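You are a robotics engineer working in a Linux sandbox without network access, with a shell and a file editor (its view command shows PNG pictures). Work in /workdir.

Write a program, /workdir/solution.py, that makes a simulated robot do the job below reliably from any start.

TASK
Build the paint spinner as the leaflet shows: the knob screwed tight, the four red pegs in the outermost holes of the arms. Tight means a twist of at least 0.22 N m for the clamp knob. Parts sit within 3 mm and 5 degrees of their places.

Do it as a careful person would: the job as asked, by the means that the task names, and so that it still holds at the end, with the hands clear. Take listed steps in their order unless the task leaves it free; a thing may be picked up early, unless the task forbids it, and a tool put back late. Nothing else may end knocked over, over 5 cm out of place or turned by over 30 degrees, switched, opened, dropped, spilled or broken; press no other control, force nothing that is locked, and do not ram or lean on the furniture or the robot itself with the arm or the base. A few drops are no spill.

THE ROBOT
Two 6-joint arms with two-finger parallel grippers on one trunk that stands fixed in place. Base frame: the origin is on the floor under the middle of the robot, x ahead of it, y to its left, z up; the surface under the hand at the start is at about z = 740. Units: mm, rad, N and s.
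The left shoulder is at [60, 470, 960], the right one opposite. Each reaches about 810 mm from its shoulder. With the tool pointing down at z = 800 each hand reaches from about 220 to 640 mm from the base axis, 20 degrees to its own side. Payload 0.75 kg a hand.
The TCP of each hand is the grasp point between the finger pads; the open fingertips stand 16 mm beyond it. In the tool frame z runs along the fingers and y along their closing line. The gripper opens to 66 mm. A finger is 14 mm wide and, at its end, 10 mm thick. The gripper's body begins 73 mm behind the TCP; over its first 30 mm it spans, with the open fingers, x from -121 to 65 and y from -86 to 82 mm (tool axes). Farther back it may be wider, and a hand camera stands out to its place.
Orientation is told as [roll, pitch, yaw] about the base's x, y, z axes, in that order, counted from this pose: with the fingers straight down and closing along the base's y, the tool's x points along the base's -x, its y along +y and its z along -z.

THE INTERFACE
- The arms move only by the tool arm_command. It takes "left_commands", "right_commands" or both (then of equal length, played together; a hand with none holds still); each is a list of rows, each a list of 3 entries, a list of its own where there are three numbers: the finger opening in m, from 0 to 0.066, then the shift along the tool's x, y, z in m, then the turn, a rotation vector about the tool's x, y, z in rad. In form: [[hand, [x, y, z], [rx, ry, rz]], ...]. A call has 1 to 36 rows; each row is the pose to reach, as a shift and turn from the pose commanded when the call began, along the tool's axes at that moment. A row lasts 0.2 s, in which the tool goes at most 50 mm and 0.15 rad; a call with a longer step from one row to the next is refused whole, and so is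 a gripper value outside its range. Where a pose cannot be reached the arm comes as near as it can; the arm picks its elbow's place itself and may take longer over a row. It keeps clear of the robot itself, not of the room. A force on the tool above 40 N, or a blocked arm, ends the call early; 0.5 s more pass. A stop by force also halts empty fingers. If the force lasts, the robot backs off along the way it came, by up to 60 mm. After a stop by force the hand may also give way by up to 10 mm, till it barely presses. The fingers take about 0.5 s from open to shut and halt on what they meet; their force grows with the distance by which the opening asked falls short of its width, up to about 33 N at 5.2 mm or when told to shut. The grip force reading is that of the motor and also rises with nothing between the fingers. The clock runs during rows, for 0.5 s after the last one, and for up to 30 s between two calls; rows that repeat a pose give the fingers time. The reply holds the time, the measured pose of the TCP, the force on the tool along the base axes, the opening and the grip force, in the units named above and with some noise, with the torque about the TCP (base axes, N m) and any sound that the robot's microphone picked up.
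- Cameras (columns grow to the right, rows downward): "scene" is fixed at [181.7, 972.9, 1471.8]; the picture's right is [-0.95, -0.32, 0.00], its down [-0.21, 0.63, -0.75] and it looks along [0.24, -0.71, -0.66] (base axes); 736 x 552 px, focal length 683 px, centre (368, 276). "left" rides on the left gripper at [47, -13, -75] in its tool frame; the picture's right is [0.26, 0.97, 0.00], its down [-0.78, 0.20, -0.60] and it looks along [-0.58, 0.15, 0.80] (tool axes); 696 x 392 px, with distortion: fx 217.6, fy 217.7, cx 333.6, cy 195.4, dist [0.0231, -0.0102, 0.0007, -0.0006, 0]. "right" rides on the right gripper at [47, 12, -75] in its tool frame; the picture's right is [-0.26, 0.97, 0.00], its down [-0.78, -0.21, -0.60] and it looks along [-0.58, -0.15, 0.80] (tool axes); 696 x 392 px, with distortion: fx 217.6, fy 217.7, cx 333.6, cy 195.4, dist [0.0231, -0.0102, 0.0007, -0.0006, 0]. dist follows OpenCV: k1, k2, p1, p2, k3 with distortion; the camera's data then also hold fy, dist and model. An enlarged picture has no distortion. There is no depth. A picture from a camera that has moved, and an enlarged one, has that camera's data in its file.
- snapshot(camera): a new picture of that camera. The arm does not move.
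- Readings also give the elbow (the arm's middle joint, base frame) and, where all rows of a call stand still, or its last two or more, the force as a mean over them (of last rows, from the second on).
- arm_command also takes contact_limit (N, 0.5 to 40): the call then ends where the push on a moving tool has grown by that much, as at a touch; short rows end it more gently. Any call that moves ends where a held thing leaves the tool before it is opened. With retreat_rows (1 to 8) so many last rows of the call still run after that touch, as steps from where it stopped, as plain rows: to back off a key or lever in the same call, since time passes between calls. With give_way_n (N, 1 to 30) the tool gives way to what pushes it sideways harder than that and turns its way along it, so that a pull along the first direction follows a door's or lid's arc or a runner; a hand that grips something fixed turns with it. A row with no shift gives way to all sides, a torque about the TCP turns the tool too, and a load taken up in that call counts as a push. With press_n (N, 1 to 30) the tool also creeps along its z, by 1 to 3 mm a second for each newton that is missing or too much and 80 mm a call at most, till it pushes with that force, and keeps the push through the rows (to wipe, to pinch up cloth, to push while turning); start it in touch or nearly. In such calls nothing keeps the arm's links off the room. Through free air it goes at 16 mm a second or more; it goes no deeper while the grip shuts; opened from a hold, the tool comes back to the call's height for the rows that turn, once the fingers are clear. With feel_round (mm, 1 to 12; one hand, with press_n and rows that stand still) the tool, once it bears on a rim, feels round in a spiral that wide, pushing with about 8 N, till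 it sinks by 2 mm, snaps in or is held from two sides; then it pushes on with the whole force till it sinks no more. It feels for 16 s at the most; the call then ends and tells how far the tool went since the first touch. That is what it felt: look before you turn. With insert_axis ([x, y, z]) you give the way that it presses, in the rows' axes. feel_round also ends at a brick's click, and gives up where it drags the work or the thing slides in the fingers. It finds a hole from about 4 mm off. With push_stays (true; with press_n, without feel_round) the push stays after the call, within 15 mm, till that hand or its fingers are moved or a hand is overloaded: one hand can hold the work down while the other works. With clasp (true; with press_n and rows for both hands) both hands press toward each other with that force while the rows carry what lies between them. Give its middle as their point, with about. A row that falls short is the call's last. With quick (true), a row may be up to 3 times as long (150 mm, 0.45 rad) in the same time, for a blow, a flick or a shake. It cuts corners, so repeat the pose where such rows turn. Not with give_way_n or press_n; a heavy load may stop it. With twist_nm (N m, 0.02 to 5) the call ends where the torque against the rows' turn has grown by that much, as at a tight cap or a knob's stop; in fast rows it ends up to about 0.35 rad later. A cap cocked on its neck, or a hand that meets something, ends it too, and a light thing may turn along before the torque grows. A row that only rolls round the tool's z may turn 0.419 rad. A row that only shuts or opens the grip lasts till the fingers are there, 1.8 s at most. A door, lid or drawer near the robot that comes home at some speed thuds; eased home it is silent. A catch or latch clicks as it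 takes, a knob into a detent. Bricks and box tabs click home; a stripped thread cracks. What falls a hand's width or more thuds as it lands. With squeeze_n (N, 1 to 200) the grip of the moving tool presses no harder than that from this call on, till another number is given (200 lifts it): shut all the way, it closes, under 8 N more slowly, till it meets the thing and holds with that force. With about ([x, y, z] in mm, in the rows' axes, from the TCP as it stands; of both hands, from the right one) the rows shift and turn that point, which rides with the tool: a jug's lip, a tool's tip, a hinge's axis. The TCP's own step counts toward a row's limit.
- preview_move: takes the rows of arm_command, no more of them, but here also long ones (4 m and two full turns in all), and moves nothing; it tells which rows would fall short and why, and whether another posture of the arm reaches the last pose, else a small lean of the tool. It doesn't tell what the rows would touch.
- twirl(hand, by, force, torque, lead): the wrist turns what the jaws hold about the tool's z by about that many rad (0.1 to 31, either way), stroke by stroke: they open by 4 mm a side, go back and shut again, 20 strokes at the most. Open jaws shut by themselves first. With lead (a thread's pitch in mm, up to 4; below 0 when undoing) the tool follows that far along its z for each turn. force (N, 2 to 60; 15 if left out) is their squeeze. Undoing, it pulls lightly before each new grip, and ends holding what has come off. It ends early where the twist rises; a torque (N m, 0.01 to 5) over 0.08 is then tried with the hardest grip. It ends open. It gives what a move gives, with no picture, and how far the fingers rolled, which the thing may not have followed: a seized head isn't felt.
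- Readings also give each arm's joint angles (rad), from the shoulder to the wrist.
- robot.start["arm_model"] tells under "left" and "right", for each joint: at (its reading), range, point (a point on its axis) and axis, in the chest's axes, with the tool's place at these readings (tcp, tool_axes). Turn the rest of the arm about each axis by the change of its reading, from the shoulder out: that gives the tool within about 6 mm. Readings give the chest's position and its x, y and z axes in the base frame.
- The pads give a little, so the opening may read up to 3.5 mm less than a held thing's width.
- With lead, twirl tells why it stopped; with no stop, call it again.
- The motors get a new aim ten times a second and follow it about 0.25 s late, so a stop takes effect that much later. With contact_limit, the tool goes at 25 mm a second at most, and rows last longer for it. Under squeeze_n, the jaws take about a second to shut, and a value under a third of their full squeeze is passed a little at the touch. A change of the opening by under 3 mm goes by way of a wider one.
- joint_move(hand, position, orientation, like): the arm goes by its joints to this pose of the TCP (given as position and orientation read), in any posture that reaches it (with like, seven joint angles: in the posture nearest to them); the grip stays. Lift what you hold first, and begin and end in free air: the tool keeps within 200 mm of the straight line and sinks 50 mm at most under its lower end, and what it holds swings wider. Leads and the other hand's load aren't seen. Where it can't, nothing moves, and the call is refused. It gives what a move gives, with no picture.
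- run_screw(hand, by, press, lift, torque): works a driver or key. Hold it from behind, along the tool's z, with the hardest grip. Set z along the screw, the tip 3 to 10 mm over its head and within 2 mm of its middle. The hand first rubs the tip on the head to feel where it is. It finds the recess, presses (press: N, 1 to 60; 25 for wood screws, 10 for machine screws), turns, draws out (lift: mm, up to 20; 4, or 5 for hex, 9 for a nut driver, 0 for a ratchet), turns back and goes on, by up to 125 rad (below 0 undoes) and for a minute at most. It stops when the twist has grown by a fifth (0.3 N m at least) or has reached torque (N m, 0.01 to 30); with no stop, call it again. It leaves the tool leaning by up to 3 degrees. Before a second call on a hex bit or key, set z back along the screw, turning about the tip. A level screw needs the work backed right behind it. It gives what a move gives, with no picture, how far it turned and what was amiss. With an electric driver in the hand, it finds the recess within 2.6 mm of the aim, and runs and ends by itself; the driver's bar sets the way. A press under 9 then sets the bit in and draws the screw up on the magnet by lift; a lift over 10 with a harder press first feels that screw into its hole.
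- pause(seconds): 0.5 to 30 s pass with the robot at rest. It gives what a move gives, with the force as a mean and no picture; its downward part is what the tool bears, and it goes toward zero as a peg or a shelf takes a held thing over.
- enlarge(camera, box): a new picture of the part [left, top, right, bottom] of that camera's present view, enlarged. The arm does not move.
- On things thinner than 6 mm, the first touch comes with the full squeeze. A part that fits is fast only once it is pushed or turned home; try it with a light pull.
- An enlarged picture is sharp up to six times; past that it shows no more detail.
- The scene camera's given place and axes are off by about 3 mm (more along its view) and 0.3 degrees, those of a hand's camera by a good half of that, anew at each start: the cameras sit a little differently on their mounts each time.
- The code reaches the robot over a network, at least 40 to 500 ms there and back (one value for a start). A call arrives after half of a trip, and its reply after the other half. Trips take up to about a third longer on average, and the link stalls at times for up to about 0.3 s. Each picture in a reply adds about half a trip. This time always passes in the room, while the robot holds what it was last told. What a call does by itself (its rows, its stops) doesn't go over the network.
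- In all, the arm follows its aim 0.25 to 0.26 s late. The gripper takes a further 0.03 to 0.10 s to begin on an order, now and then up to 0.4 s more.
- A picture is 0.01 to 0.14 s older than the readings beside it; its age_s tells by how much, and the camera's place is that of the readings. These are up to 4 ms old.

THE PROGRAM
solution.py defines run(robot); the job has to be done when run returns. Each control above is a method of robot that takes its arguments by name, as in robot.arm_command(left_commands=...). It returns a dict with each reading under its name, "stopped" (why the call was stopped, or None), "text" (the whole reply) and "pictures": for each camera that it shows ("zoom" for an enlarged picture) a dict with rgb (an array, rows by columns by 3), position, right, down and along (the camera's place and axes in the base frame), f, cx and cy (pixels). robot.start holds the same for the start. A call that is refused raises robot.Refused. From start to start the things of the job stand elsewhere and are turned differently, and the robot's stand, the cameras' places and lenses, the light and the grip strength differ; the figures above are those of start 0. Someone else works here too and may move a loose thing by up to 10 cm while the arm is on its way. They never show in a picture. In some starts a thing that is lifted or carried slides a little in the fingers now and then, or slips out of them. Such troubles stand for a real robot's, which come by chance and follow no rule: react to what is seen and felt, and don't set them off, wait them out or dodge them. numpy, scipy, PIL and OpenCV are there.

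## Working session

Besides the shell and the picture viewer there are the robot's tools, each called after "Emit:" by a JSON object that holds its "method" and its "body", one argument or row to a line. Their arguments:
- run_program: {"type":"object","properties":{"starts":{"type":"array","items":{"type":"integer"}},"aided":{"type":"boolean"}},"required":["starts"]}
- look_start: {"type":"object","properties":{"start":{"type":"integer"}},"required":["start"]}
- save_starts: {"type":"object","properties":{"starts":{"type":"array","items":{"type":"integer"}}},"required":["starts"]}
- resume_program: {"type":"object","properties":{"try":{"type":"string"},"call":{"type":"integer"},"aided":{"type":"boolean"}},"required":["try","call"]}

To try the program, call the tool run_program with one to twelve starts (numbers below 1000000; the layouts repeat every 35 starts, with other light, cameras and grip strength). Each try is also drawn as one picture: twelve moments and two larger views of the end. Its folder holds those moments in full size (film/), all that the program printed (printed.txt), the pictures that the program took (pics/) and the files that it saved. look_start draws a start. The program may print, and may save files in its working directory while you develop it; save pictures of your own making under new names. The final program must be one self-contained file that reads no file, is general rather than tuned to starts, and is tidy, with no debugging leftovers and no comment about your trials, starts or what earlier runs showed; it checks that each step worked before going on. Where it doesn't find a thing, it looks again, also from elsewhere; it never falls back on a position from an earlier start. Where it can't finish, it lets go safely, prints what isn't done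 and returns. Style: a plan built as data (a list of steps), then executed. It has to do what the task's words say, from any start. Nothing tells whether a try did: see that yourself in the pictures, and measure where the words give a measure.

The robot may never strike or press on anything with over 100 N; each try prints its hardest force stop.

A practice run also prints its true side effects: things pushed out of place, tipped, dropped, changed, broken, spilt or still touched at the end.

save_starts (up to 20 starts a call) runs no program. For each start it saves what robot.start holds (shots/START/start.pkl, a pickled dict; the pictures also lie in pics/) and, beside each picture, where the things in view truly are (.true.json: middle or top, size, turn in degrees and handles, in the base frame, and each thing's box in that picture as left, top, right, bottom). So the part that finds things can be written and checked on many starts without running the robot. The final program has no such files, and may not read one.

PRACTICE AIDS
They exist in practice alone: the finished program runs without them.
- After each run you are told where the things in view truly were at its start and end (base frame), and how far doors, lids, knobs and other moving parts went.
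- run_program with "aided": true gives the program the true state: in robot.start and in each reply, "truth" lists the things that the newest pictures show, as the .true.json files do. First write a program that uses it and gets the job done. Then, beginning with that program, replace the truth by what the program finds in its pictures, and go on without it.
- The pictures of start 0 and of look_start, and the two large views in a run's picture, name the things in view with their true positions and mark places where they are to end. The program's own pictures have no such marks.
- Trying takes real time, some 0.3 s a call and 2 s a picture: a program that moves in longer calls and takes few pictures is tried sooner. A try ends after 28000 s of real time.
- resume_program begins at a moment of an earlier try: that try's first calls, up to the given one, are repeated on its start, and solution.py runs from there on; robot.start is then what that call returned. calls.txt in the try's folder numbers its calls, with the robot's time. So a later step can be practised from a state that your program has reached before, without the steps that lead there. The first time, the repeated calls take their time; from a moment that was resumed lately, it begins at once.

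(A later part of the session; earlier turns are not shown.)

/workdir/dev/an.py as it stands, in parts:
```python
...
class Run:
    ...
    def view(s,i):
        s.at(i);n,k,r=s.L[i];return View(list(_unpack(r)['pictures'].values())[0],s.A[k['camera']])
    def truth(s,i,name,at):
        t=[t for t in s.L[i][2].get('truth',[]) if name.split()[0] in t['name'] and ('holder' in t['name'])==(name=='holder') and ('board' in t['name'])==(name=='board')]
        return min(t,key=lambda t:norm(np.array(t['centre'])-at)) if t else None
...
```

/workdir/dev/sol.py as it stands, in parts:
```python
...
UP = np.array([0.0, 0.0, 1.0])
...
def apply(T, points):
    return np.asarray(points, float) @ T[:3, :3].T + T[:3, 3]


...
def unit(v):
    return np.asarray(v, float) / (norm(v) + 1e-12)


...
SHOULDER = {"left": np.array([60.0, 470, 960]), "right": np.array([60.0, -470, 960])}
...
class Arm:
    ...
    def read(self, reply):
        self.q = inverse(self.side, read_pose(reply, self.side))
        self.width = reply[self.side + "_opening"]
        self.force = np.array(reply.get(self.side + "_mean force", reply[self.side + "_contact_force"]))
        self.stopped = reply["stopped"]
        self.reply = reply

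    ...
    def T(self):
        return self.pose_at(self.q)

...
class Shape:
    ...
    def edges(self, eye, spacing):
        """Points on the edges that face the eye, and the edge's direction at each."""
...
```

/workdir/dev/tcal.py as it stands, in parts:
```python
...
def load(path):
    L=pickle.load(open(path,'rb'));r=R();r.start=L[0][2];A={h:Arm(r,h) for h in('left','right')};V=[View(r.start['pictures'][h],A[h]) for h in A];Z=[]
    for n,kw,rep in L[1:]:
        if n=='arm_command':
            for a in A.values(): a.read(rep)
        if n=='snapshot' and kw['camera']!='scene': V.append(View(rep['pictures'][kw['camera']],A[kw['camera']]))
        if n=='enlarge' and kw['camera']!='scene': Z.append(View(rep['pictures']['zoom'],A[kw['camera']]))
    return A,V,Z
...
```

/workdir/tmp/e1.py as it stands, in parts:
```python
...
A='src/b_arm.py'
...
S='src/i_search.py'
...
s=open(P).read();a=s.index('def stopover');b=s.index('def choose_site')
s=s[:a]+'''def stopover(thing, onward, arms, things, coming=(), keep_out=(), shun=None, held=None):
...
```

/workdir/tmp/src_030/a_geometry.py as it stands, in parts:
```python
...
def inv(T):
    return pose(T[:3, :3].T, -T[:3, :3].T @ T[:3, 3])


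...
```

```bash
cd /workdir/dev; cat > entry.py <<'EOF'
from an import *
rows=[]
for d in sorted(glob.glob('/workdir/runs/'+sys.argv[1])):
    name=os.path.basename(d);r=Run(name);tr=open(r.dir+'/trace.txt').read().splitlines()
    C=[int(l.split()[0]) for l in tr if 'check_seated' in l or 'line_up' in l or 'free_hand' in l or 'INJECT' in l]
    for l in tr:
        if ' ease_in ' not in l: continue
        e=int(l.split()[0]);at=np.array(eval(l.split('peg')[1]),float);end=min([c for c in C if c>e] or [len(r.L)-1]);seq=[];ih=None
        V=[x.split()[3:] for x in tr if 'VARIANT' in x and int(x.split()[0])<=e]
        for i in range(e+1,end+1):
            if r.L[i][0]!='enlarge': continue
            P=[f for f in r.F if f[0]==i and f[1]=='peg'];A=[f for f in r.F if f[0]==i and 'arm' in f[1]]
            if not A: continue
            v=r.view(i)
            if P: ih=inv(v.tool)@max(P,key=lambda f:f[4])[3]
            if ih is None:
                f=[f for f in r.F if f[0]<=e and f[1]=='peg'][-1];ih=inv(r.view(f[0]).tool)@f[3]
            peg=v.tool@ih;T=A[0][3];hole=apply(T,at);out=unit((T[:3,:3]@at)*(1,1,0));tan=np.cross(UP,out);off=peg[:3,3]-hole
            t=r.L[i][2]['truth'];bl=[x for x in t if 'blue' in x['name']];tp=r.truth(i,'peg',peg[:3,3]+20*UP)
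            seq.append(dict(i=i,rad=off@out,tan=off@tan,z=off[2],dip=(apply(A[0][2],at)-hole)[2],tilt=bl[0]['tilt'] if bl else -1,h=tp['centre'][2]-837,sup=A[0][4],meas=bool(P),ptilt=tp['tilt'],
                 sight=unit((hole-v.eye)*(1,1,0)),out=out,tanv=tan,sh=unit((hole-SHOULDER['left'])*(1,1,0)),tool=v.tool,peg=peg,hole=hole,q=v.q))
        rows.append((name,e,V[-1] if V else ['nat','1'],seq))
pickle.dump(rows,open('/workdir/tmp/entry.pkl','wb'))
EOF
python entry.py '031_*'; python - <<'EOF'
import pickle,numpy as np
rows=pickle.load(open('/workdir/tmp/entry.pkl','rb'))
out=[]
for name,e,V,seq in rows:
    k=[j for j,s in enumerate(seq) if s['h']<=8]
    if not k or k[0]==0: continue
    a,b=seq[k[0]-1],seq[k[0]];mt=max(s['tilt'] for s in seq[k[0]:k[0]+2])
    d=b['peg'][:3,3]-a['hole']
    out.append((mt,'%s %4d %-4s t%d | before r%5.1f t%5.1f z%4.1f(h%d) | at r%5.1f t%5.1f z%4.1f(h%d) dip%4.1f | sight.r %4.1f .t %4.1f pt%d'%(name[-2:],e,V[0],mt,a['rad'],a['tan'],a['z'],a['h'],d@a['out'],d@a['tanv'],b['z'],b['h'],b['dip'],a['sight']@a['out'],a['sight']@a['tanv'],a['ptilt'])))
for o in sorted(out,key=lambda o:-o[0])[:62]: print(o[1])
print(len(out))
EOF
```

```text
37  706 nat  t3 | before r -0.9 t -0.3 z10.4(h10) | at r -0.8 t -0.7 z10.4(h6) dip 3.4 | sight.r  0.1 .t -1.0 pt1
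53  739 nat  t3 | before r -0.1 t -0.4 z11.0(h11) | at r -0.3 t -0.5 z 9.4(h8) dip 1.1 | sight.r  0.0 .t  1.0 pt1
53 1157 1.5  t3 | before r -0.8 t -0.4 z10.1(h9) | at r -0.4 t -1.1 z 9.6(h8) dip 1.1 | sight.r -0.0 .t  1.0 pt1
36  708 nat  t2 | before r  0.8 t -0.7 z10.4(h10) | at r  1.2 t -0.5 z 9.5(h7) dip 1.9 | sight.r  0.0 .t  1.0 pt1
37 1007 1.5  t2 | before r -0.5 t -0.2 z 9.7(h9) | at r  0.4 t -0.3 z 9.7(h6) dip 2.8 | sight.r  0.1 .t -1.0 pt1
41 1086 1.5  t2 | before r -1.9 t  0.4 z11.0(h11) | at r -0.8 t  0.5 z10.6(h8) dip 2.4 | sight.r  0.3 .t -1.0 pt2
54  943 -1.5 t2 | before r -0.7 t  0.8 z10.6(h10) | at r -0.6 t  1.5 z 9.6(h7) dip 2.5 | sight.r  1.0 .t  0.0 pt1
56  616 nat  t2 | before r -0.8 t -0.1 z10.2(h9) | at r -0.2 t  0.2 z 9.9(h7) dip 2.5 | sight.r  0.1 .t  1.0 pt1
56 1114 1.5  t2 | before r -0.6 t -1.1 z10.4(h10) | at r -0.6 t -1.1 z 9.5(h7) dip 2.2 | sight.r  0.0 .t -1.0 pt1
56 1137 1.5  t2 | before r -0.4 t -0.6 z 9.6(h10) | at r  0.3 t -1.0 z 9.1(h7) dip 1.9 | sight.r  0.0 .t -1.0 pt1
77  557 nat  t2 | before r -0.9 t  1.0 z10.2(h10) | at r  0.2 t -0.2 z 9.1(h7) dip 2.2 | sight.r -0.0 .t  1.0 pt1
77  584 nat  t2 | before r  1.2 t -1.3 z11.0(h10) | at r  1.5 t -1.8 z 9.1(h7) dip 2.0 | sight.r -0.1 .t  1.0 pt0
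36  923 nat  t1 | before r  1.6 t  0.7 z10.9(h11) | at r  1.4 t -0.3 z 9.2(h8) dip 0.8 | sight.r  0.0 .t  1.0 pt1
37  731 nat  t1 | before r -0.6 t -0.1 z10.2(h10) | at r  0.4 t -0.0 z 9.4(h7) dip 2.2 | sight.r  0.0 .t -1.0 pt1
37  983 -1.5 t1 | before r  0.4 t -0.3 z14.3(h12) | at r  1.2 t  0.0 z11.3(h8) dip 0.9 | sight.r -1.0 .t -0.0 pt1
37 1080 1.5  t1 | before r  1.4 t  0.3 z10.8(h10) | at r  0.7 t -0.2 z 8.1(h7) dip 0.4 | sight.r  0.1 .t -1.0 pt1
37 1179 1.5  t1 | before r  1.4 t -0.2 z10.8(h10) | at r  1.3 t -0.3 z 9.0(h7) dip 1.5 | sight.r  0.0 .t -1.0 pt1
41  862 nat  t1 | before r -0.8 t  0.0 z10.9(h10) | at r -0.0 t  0.9 z10.4(h8) dip 1.8 | sight.r  0.1 .t  1.0 pt0
41 1044 1.5  t1 | before r -1.4 t  1.9 z11.0(h11) | at r -0.5 t  1.3 z10.3(h8) dip 2.1 | sight.r  0.3 .t -1.0 pt1
48 1032 -1.5 t1 | before r  0.5 t -0.0 z11.5(h9) | at r  0.9 t  0.7 z11.1(h7) dip 2.1 | sight.r  1.0 .t  0.0 pt1
49 1253 -1.5 t1 | before r  0.2 t -1.1 z11.8(h11) | at r  0.7 t -0.5 z 9.6(h8) dip 0.4 | sight.r  1.0 .t  0.0 pt1
53 1026 1.5  t1 | before r  1.3 t  0.7 z11.0(h11) | at r  1.0 t  0.5 z 9.4(h8) dip 1.1 | sight.r -0.1 .t  1.0 pt0
54  919 1.5  t1 | before r -1.2 t -0.0 z10.1(h10) | at r -0.2 t -0.2 z 8.9(h8) dip 1.4 | sight.r  0.1 .t -1.0 pt1
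56  530 nat  t1 | before r  1.5 t -0.1 z 9.9(h10) | at r  1.4 t -0.1 z 9.2(h8) dip 1.5 | sight.r  0.2 .t -1.0 pt1
56  595 nat  t1 | before r  1.8 t  0.1 z10.9(h10) | at r  1.0 t -0.3 z 9.3(h7) dip 1.6 | sight.r  0.1 .t  1.0 pt2
56 1042 1.5  t1 | before r  1.5 t  1.0 z10.6(h10) | at r  1.1 t  1.2 z 9.2(h8) dip 0.7 | sight.r -0.1 .t -1.0 pt0
56 1156 1.5  t1 | before r  1.1 t -0.5 z 9.9(h10) | at r  1.1 t -0.1 z 8.9(h7) dip 1.4 | sight.r -0.0 .t -1.0 pt0
77  772 nat  t1 | before r  0.9 t  0.2 z10.5(h9) | at r  1.7 t  0.9 z10.5(h8) dip 1.6 | sight.r  0.0 .t  1.0 pt1
77  929 1.5  t1 | before r  0.1 t -0.0 z10.3(h10) | at r -0.0 t  0.3 z 9.0(h8) dip 1.3 | sight.r -0.0 .t  1.0 pt1
77 1044 -1.5 t1 | before r  0.9 t -0.3 z10.7(h10) | at r  0.7 t -0.2 z 9.4(h8) dip 1.2 | sight.r -1.0 .t -0.1 pt1
36  733 nat  t0 | before r -0.1 t -1.0 z10.8(h10) | at r -0.7 t -0.4 z 5.3(h5) dip-0.2 | sight.r  0.1 .t  1.0 pt1
36  828 nat  t0 | before r  0.2 t -0.0 z10.3(h10) | at r  0.3 t  0.8 z 7.4(h7) dip-0.2 | sight.r  0.1 .t  1.0 pt1
36 1012 nat  t0 | before r  0.4 t  0.2 z11.7(h11) | at r  0.1 t  0.8 z 9.3(h8) dip 0.0 | sight.r -0.2 .t -1.0 pt1
36 1044 nat  t0 | before r  0.3 t -0.4 z12.8(h10) | at r  0.4 t -0.6 z 9.8(h7) dip 1.2 | sight.r -0.2 .t -1.0 pt2
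36 1111 -1.5 t0 | before r  0.5 t -0.0 z 9.5(h9) | at r  0.8 t -0.4 z 7.5(h7) dip-0.3 | sight.r  1.0 .t  0.0 pt1
36 1144 1.5  t0 | before r  0.4 t  0.5 z11.3(h9) | at r  0.6 t -0.2 z 8.4(h6) dip-0.0 | sight.r  0.0 .t -1.0 pt1
36 1173 -1.5 t0 | before r  0.9 t  0.6 z10.5(h10) | at r -0.2 t  2.3 z 6.1(h6) dip-0.2 | sight.r  1.0 .t  0.1 pt1
36 1202 1.5  t0 | before r -0.1 t  0.8 z12.5(h10) | at r  0.4 t  2.1 z 8.2(h6) dip 0.3 | sight.r  0.0 .t -1.0 pt1
36 1226 1.5  t0 | before r  0.7 t  0.4 z13.0(h11) | at r -0.0 t  0.7 z10.2(h8) dip 0.1 | sight.r  0.0 .t -1.0 pt0
36 1256 -1.5 t0 | before r  0.6 t  1.1 z10.8(h11) | at r  0.4 t  0.4 z 8.5(h8) dip 0.3 | sight.r  1.0 .t  0.0 pt1
37  617 nat  t0 | before r -0.2 t  0.4 z10.1(h9) | at r  0.5 t  0.5 z 9.3(h8) dip 0.6 | sight.r  0.0 .t  1.0 pt2
37  750 nat  t0 | before r  0.8 t  1.1 z11.4(h9) | at r  0.0 t  0.7 z 9.6(h7) dip 0.2 | sight.r  0.0 .t -1.0 pt1
37  837 nat  t0 | before r  0.5 t -0.1 z10.5(h10) | at r -0.4 t  0.5 z 7.6(h8) dip-0.3 | sight.r  0.1 .t  1.0 pt1
37  927 nat  t0 | before r  0.0 t -0.4 z10.5(h10) | at r -0.1 t -0.7 z 8.0(h7) dip-0.0 | sight.r  0.0 .t -1.0 pt2
37 1026 1.5  t0 | before r  0.2 t -0.3 z10.7(h10) | at r  0.3 t -0.6 z 7.2(h6) dip-0.1 | sight.r  0.0 .t -1.0 pt1
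37 1052 -1.5 t0 | before r  0.5 t -0.0 z10.3(h9) | at r  1.2 t -0.0 z 6.9(h5) dip 0.1 | sight.r -1.0 .t -0.1 pt1
37 1107 -1.5 t0 | before r  0.7 t  0.3 z12.2(h10) | at r  0.6 t -0.1 z 9.9(h8) dip 0.1 | sight.r -1.0 .t -0.1 pt2
37 1198 1.5  t0 | before r  0.2 t  1.0 z11.0(h10) | at r  0.5 t  1.0 z 8.4(h7) dip 0.4 | sight.r  0.1 .t -1.0 pt1
41  743 nat  t0 | before r  0.3 t  0.5 z 9.7(h9) | at r  0.1 t  0.1 z 6.9(h7) dip 0.0 | sight.r  0.3 .t -1.0 pt1
41  799 nat  t0 | before r  0.1 t  0.1 z10.5(h12) | at r  1.0 t -0.1 z 8.2(h8) dip 0.3 | sight.r  0.0 .t  1.0 pt1
41  885 nat  t0 | before r  0.9 t  0.8 z11.2(h10) | at r -0.4 t -0.4 z 6.8(h6) dip 0.3 | sight.r  0.2 .t  1.0 pt0
41  945 nat  t0 | before r  0.6 t  1.0 z13.3(h12) | at r  0.2 t  0.9 z 8.8(h8) dip-0.1 | sight.r  0.1 .t -1.0 pt2
41 1007 -1.5 t0 | before r  0.5 t  0.8 z12.8(h11) | at r -0.0 t  1.1 z 7.5(h4) dip 1.1 | sight.r  1.0 .t -0.0 pt2
41 1106 -1.5 t0 | before r  0.4 t  0.9 z10.2(h9) | at r -0.4 t  0.8 z 6.5(h6) dip-0.2 | sight.r  1.0 .t -0.0 pt1
41 1131 1.5  t0 | before r -0.4 t  0.0 z10.4(h9) | at r  0.5 t -0.1 z 5.9(h4) dip 0.3 | sight.r  0.3 .t -1.0 pt2
41 1208 1.5  t0 | before r  0.0 t  0.6 z10.9(h10) | at r -0.0 t  0.3 z 7.0(h6) dip 0.3 | sight.r  0.0 .t  1.0 pt1
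48  639 nat  t0 | before r  0.1 t  0.6 z11.9(h11) | at r -0.8 t  0.9 z 6.6(h6) dip 0.3 | sight.r  0.0 .t  1.0 pt1
48  729 nat  t0 | before r -0.3 t  0.4 z10.3(h10) | at r  0.3 t  0.5 z 7.7(h8) dip 0.1 | sight.r  0.1 .t  1.0 pt0
48  823 nat  t0 | before r  0.4 t  0.6 z11.5(h11) | at r -0.4 t -0.1 z 8.2(h7) dip-0.1 | sight.r  0.1 .t  1.0 pt1
48  914 nat  t0 | before r  0.5 t  0.4 z10.0(h10) | at r  0.1 t  0.4 z 7.4(h7) dip 0.0 | sight.r  0.2 .t -1.0 pt1
48  978 1.5  t0 | before r  0.4 t  0.4 z10.9(h9) | at r  0.3 t  0.4 z 8.5(h7) dip-0.1 | sight.r -0.1 .t -1.0 pt1
48 1008 1.5  t0 | before r  0.3 t  1.0 z12.2(h11) | at r  0.4 t  0.5 z 9.2(h8) dip-0.2 | sight.r  0.0 .t -1.0 pt2
124
```

```bash
cd /workdir/dev; python - <<'EOF'
import pickle,numpy as np
np.set_printoptions(precision=2,suppress=True,linewidth=200)
rows=pickle.load(open('/workdir/tmp/entry.pkl','rb'))
D=[];Z=[];S=[]
for name,e,V,seq in rows:
    k=[j for j,s in enumerate(seq) if s['h']<=8]
    for a,b in zip(seq,seq[1:]):
        if a['z']>11 and b['tilt']==0 and b['z']>10.5:
            S.append((a['rad']-.3,a['tan'],b['rad']-.3,b['tan'],b['z']-a['z'],a['out']@a['sh']))
    for s in seq:
        if s['tilt']==0: Z.append((s['z']-s['h'],s['dip'],s['meas'],s['h']))
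    if not k or k[0]==0: continue
    a,b=seq[k[0]-1],seq[k[0]];mt=max(s['tilt'] for s in seq[k[0]:k[0]+2])
    D.append((mt,a['rad'],a['tan'],a['z'],abs(a['sight']@a['out'])>.7,abs(a['out']@a['sh']),a['dip'],float(V[1])))
D=np.array(D);Z=np.array(Z);S=np.array(S)
def tab(x,edges,m=None):
    m=np.ones(len(D),bool) if m is None else m
    print(' '.join('[%.1f,%.1f): %d/%d(%d)'%(a,b,(D[s,0]>0).sum(),s.sum(),(D[s,0]>1).sum()) for a,b in zip(edges,edges[1:]) for s in [m&(x>=a)&(x<b)]))
E=[-3,-.7,-.35,0,.3,.6,.9,1.2,3]
print('radial, tangential sight');tab(D[:,1],E,D[:,4]==0);print('radial, radial sight');tab(D[:,1],E,D[:,4]==1)
good=(D[:,1]>-.35)&(D[:,1]<.85)
print('tan');tab(abs(D[:,2]),[0,.3,.6,.9,1.2,3],good);print('z');tab(D[:,3],[8,10,10.5,11,12,15],good);print('plane');tab(D[:,5],[0,.4,.7,.9,1.1]);print('grip');tab(D[:,7],[0,2,4])
print('z-h',Z[:,0].mean(),Z[:,0].std(),'dip no tilt',np.percentile(Z[:,1],[2,10,50,90,98]),'clear',np.percentile(Z[Z[:,3]>11,1],[2,10,50,90,98]))
print('next miss rms r,t',np.sqrt((S[:,2:4]**2).mean(0)),'prev',np.sqrt((S[:,:2]**2).mean(0)),len(S),'slope',np.polyfit(S[:,0],S[:,2],1),np.polyfit(S[:,1],S[:,3],1))
for lo,hi in((0,.5),(.5,.85),(.85,1.1)):
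    m=(abs(S[:,5])>=lo)&(abs(S[:,5])<hi);print(lo,m.sum(),np.sqrt((S[m,2:4]**2).mean(0)))
m=S[:,4]<-1.2;print('descending',m.sum(),np.sqrt((S[m,2:4]**2).mean(0)),S[m,4].mean(),S[m,4].std(),'level',(~m).sum(),np.sqrt((S[~m,2:4]**2).mean(0)),S[~m,4].mean(),S[~m,4].std())
EOF
grep -A28 " 706 .*ease_in" ../runs/031_start37/trace.txt | cut -c1-120
```

```text
radial, tangential sight
[-3.0,-0.7): 8/9(5) [-0.7,-0.3): 4/7(3) [-0.3,0.0): 1/15(1) [0.0,0.3): 1/22(0) [0.3,0.6): 0/16(0) [0.6,0.9): 1/14(1) [0.9,1.2): 2/3(0) [1.2,3.0): 8/9(1)
radial, radial sight
[-3.0,-0.7): 0/0(0) [-0.7,-0.3): 1/1(1) [-0.3,0.0): 0/3(0) [0.0,0.3): 1/4(0) [0.3,0.6): 2/12(0) [0.6,0.9): 1/6(0) [0.9,1.2): 0/3(0) [1.2,3.0): 0/0(0)
tan
[0.0,0.3): 3/32(0) [0.3,0.6): 1/27(1) [0.6,0.9): 1/17(1) [0.9,1.2): 1/10(0) [1.2,3.0): 0/4(0)
z
[8.0,10.0): 0/12(0) [10.0,10.5): 2/21(1) [10.5,11.0): 1/19(1) [11.0,12.0): 2/27(0) [12.0,15.0): 1/11(0)
plane
[0.0,0.4): 4/42(1) [0.4,0.7): 7/23(4) [0.7,0.9): 4/16(1) [0.9,1.1): 15/43(6)
grip
[0.0,2.0): 21/94(10) [2.0,4.0): 9/30(2)
z-h 0.8516376267452156 0.779913371921135 dip no tilt [-0.58 -0.32  0.04  0.44  0.82] clear [-0.62 -0.31  0.01  0.32  0.56]
next miss rms r,t [0.76 0.83] prev [0.99 1.02] 255 slope [0.37 0.02] [ 0.45 -0.02]
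0 98 [0.53 0.77]
0.5 48 [0.84 0.96]
0.85 109 [0.88 0.81]
descending 95 [0.82 0.78] -2.153444253714139 0.6643915220917154 level 160 [0.72 0.86] -0.11919406922351783 0.6114742059417909
 706 1073    ease_in peg(-92, 0, 1)
 711 1079       fit peg 0.84 d [-0.1 -0.1  0.2] tilt 0.2 err[ 3.6 -2.2  0.2] t1
 711 1079       fit blue arm 0.99 d [-0.  -0.1 -0. ] tilt 0.4 err[ 3.8 -2.8  0.1] t0
 712 1080        step [-1.1  0.8  0. ] went [-1.8  1.8 -2. ] w 15.6
 713 1080       fit peg 0.87 d [ 0.   0.1 -0.1] tilt 0.2 err[ 3.9 -2.2  0.3] t1
 713 1080       fit blue arm 1.00 d [ 0. -0.  0.] tilt 0.5 err[ 3.8 -2.8  0.2] t0
 714 1082        step [ 0.7 -1.2  0. ] went [-0.7 -1.2 -0.2] w 15.6
 715 1082       fit blue arm 1.00 d [-0.  -0.   0.1] tilt 0.6 err[ 3.8 -2.9  0.2] t0
 716 1083        step [1.4 0.2 0. ] went [ 0.7 -0.  -0.2] w 15.6
 717 1083       fit blue arm 1.00 d [ 0.1 -0.   0. ] tilt 0.6 err[ 3.9 -2.9  0.2] t0
 718 1085        step [ 0.8  0.1 -2.5] went [ 1.9 -0.3 -1.6] w 15.6
 719 1085       fit blue arm 1.00 d [-0.2 -0.   0.1] tilt 0.7 err[ 3.6 -2.9  0.2] t0
 720 1086        step [ 0.   0.  -2.8] went [-0.1  0.4 -3.2] w 15.6
 721 1086       fit blue arm 1.00 d [-0.2  0.2 -0.1] tilt 2.4 err[ 3.4 -3.5 -1. ] t3
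 723 1090        step [ 0.  0. 10.] went [ 0.8 -0.7  9.1] w 15.6
 725 1092    line_up peg(-92, 0, 1)
 727 1095       fit blue arm 0.99 d [ 0.  -0.5  0.1] tilt 0.1 err[ 3.9 -3.2  0.1] t0
 728 1095       fit peg 0.83 d [ 0.  -0.  -0.2] tilt 0.1 err[ 4.5 -2.9 -0.3] t1
 731 1100       fit peg 0.84 d [ 0.1  0.2 -0.1] tilt 0.5 err[ 4.3 -2.6  0.3] t1
 731 1100       fit blue arm 1.00 d [0.1 0.3 0.2] tilt 0.2 err[ 4.  -2.9  0.2] t0
 731 1100    ease_in peg(-92, 0, 1)
 734 1104       fit blue arm 1.00 d [-0.1 -0.3 -0.2] tilt 0.5 err[ 3.9 -3.2  0. ] t0
 735 1105        step [ 0.7 -0.6  0. ] went [ 0.6 -0.5 -0.2] w 15.6
 736 1105       fit blue arm 1.00 d [-0.1 -0.3 -0.1] tilt 0.5 err[ 3.8 -3.2  0.1] t0
 737 1107        step [ 0.1 -0.3 -2.5] went [ 1.1 -0.6 -1.3] w 15.6
 738 1107       fit blue arm 1.00 d [ 0.1 -0.  -0.1] tilt 0.5 err[ 4.1 -2.9  0.1] t0
 739 1108        step [ 0.   0.  -2.8] went [-0.9  0.4 -2.5] w 15.6
 740 1108       fit blue arm 1.00 d [-0.4  0.3 -0. ] tilt 1.5 err[ 3.5 -3.5  0.2] t1
 742 1112        step [0.  0.  9.8] went [ 0.1 -0.1  9. ] w 15.6
```

```bash
cd /workdir/dev; for s in 36 37 41 48 49 50 53 54 56 77; do echo "== $s $(tail -1 ../runs/031_start$s/trace.txt)"; grep -n "TROUBLE\|extra:\|NATURAL\|INJECT\|EXTRA\| find \|push_rotor" ../runs/031_start$s/trace.txt | cut -d: -f2- | cut -c1-110; done
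```

```text
== 36 1348 2079  END cpu 321 real 5471 rss 281
1083 1602  NATURAL DONE [([520.0, 146.0, 837.0], 0), ([396.0, 112.0, 837.0], 0), ([361.0, 238.0, 837.0], 0), (
1281 1873  INJECT
1285 1882  extra: the peg has slipped
1298 1901   find peg[530. 155. 817.]
1306 1920   find peg[361. 228. 817.]
1314 1939   find peg[413. 270. 856.]
1330 1986   push_rotor 0.26
1346 2044   TROUBLE the peg is out of reach
1346 2044  extra: the peg is out of reach
1346 2044  EXTRA DONE [([513.0, 250.0, 780.0], 90), ([432.0, 101.0, 837.0], 0), ([449.0, 227.0, 780.0], 90), (
== 37 1224 1770  END cpu 230 real 4667 rss 281
 955 1385  NATURAL DONE [([405.0, 120.0, 837.0], 0), ([531.0, 145.0, 837.0], 0), ([379.0, 249.0, 837.0], 0), (
1133 1626  INJECT
1137 1634  extra: the peg has slipped
1147 1643   find peg[383. 183. 856.]
1222 1760  EXTRA DONE [([405.0, 120.0, 837.0], 0), ([531.0, 145.0, 837.0], 0), ([379.0, 249.0, 837.0], 0), ([5
== 41 1253 1858  END cpu 258 real 5110 rss 281
  40   71   find hub[ 670. -208.  747.]
 132  250     TROUBLE the left hand was stopped: stopped in row 10 (left hand): the held thing left the tool; 
 134  252   find bowl[550. 479. 827.]
 978 1474  NATURAL DONE [([318.0, 255.0, 837.0], 0), ([485.0, 179.0, 837.0], 0), ([438.0, 301.0, 837.0], 0), (
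1155 1712  INJECT
1159 1721  extra: the peg has slipped
1174 1739   find peg[435. 142. 858.]
1251 1849  EXTRA DONE [([315.0, 249.0, 837.0], 0), ([487.0, 185.0, 837.0], 0), ([432.0, 303.0, 837.0], 0), ([3
== 48 1206 2153  END cpu 237 real 5155 rss 281
 949 1715  NATURAL DONE [([484.0, 279.0, 837.0], 0), ([426.0, 105.0, 837.0], 0), ([542.0, 160.0, 837.0], 0), (
1132 2016  INJECT
1136 2025  extra: the peg has slipped
1146 2036   find peg[404. 266. 854.]
1204 2140  EXTRA DONE [([470.0, 283.0, 837.0], 0), ([441.0, 102.0, 837.0], 0), ([546.0, 175.0, 837.0], 0), ([3
== 49 1456 2248  END cpu 276 real 5629 rss 280
  40   72   find foot[384. 182. 747.]
  67  144     TROUBLE the left hand was stopped: stopped in row 22 (left hand): the arm was blocked; the comma
  85  173   find bowl[441. 450. 769.]
 341  570     TROUBLE the left hand was stopped: stopped in row 9 (left hand): the held thing left the tool; t
 343  572   find blue arm[398. -52. 837.]
1107 1736  NATURAL DONE [([347.0, 98.0, 837.0], 0), ([469.0, 138.0, 837.0], 0), ([305.0, 222.0, 837.0], 0), ([
1313 2011  INJECT
1317 2019  extra: the peg has slipped
1327 2030   find peg[311. 164. 857.]
1454 2238  EXTRA DONE [([338.0, 103.0, 837.0], 0), ([464.0, 130.0, 837.0], 0), ([310.0, 231.0, 837.0], 0), ([4
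== 50 1263 1773  END cpu 265 real 4609 rss 281
 903 1278    TROUBLE the fingers do not get round the peg
1013 1423  NATURAL DONE [([531.0, 137.0, 837.0], 0), ([403.0, 120.0, 837.0], 0), ([514.0, 267.0, 837.0], 0), (
1219 1673  INJECT
1223 1681  extra: the peg has slipped
1238 1700   find peg[463. 115. 858.]
1246 1718   push_rotor -0.13
1261 1753   TROUBLE the peg is out of reach
1261 1753  extra: the peg is out of reach
1261 1753  EXTRA DONE [([518.0, 124.0, 837.0], 0), ([448.0, 122.0, 780.0], 90), ([529.0, 254.0, 837.0], 0), ([
== 53 1222 1662  END cpu 240 real 4854 rss 281
 908 1247  NATURAL DONE [([379.0, 156.0, 837.0], 0), ([442.0, 270.0, 837.0], 0), ([327.0, 333.0, 837.0], 0), (
1112 1512  INJECT
1116 1520  extra: the peg has slipped
1126 1527   find peg[421. 206. 858.]
1220 1653  EXTRA DONE [([364.0, 153.0, 837.0], 0), ([444.0, 256.0, 837.0], 0), ([341.0, 336.0, 837.0], 0), ([2
== 54 1245 2204  END cpu 277 real 5298 rss 281
 891 1556  NATURAL DONE [([264.0, 215.0, 837.0], 0), ([386.0, 254.0, 837.0], 0), ([304.0, 89.0, 837.0], 0), ([
1081 1857  INJECT
1085 1866  extra: the peg has slipped
1099 1885   find peg[376. 110. 857.]
1107 1906   find peg[262. 207. 817.]
1243 2187   TROUBLE the peg is out of reach
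1243 2187  extra: the peg is out of reach
1243 2187  EXTRA DONE [([243.0, 175.0, 780.0], 90), ([387.0, 254.0, 837.0], 0), ([303.0, 90.0, 837.0], 0), ([2
== 56 1365 2095  END cpu 307 real 5576 rss 283
 872 1319  NATURAL DONE [([374.0, 315.0, 837.0], 0), ([301.0, 146.0, 837.0], 0), ([254.0, 269.0, 837.0], 0), (
1067 1600  INJECT
1071 1608  extra: the peg has slipped
1086 1630   find peg[287. 286. 858.]
1215 1816   find peg[250. 229. 817.]
1231 1866   push_rotor -0.79
1363 2085  EXTRA DONE [([401.0, 299.0, 837.0], 0), ([275.0, 164.0, 837.0], 0), ([272.0, 295.0, 837.0], 0), ([4
== 77 1186 1692  END cpu 232 real 4677 rss 281
  40   70   find hub[ 437. -218.  740.]
  81  166     TROUBLE something has been moved
 904 1309  NATURAL DONE [([426.0, 285.0, 837.0], 0), ([243.0, 270.0, 837.0], 0), ([343.0, 186.0, 837.0], 0), (
1102 1568  INJECT
1106 1576  extra: the peg has slipped
1116 1585   find peg[280. 220. 854.]
1184 1684  EXTRA DONE [([425.0, 276.0, 837.0], 0), ([241.0, 279.0, 837.0], 0), ([332.0, 186.0, 837.0], 0), ([3
```

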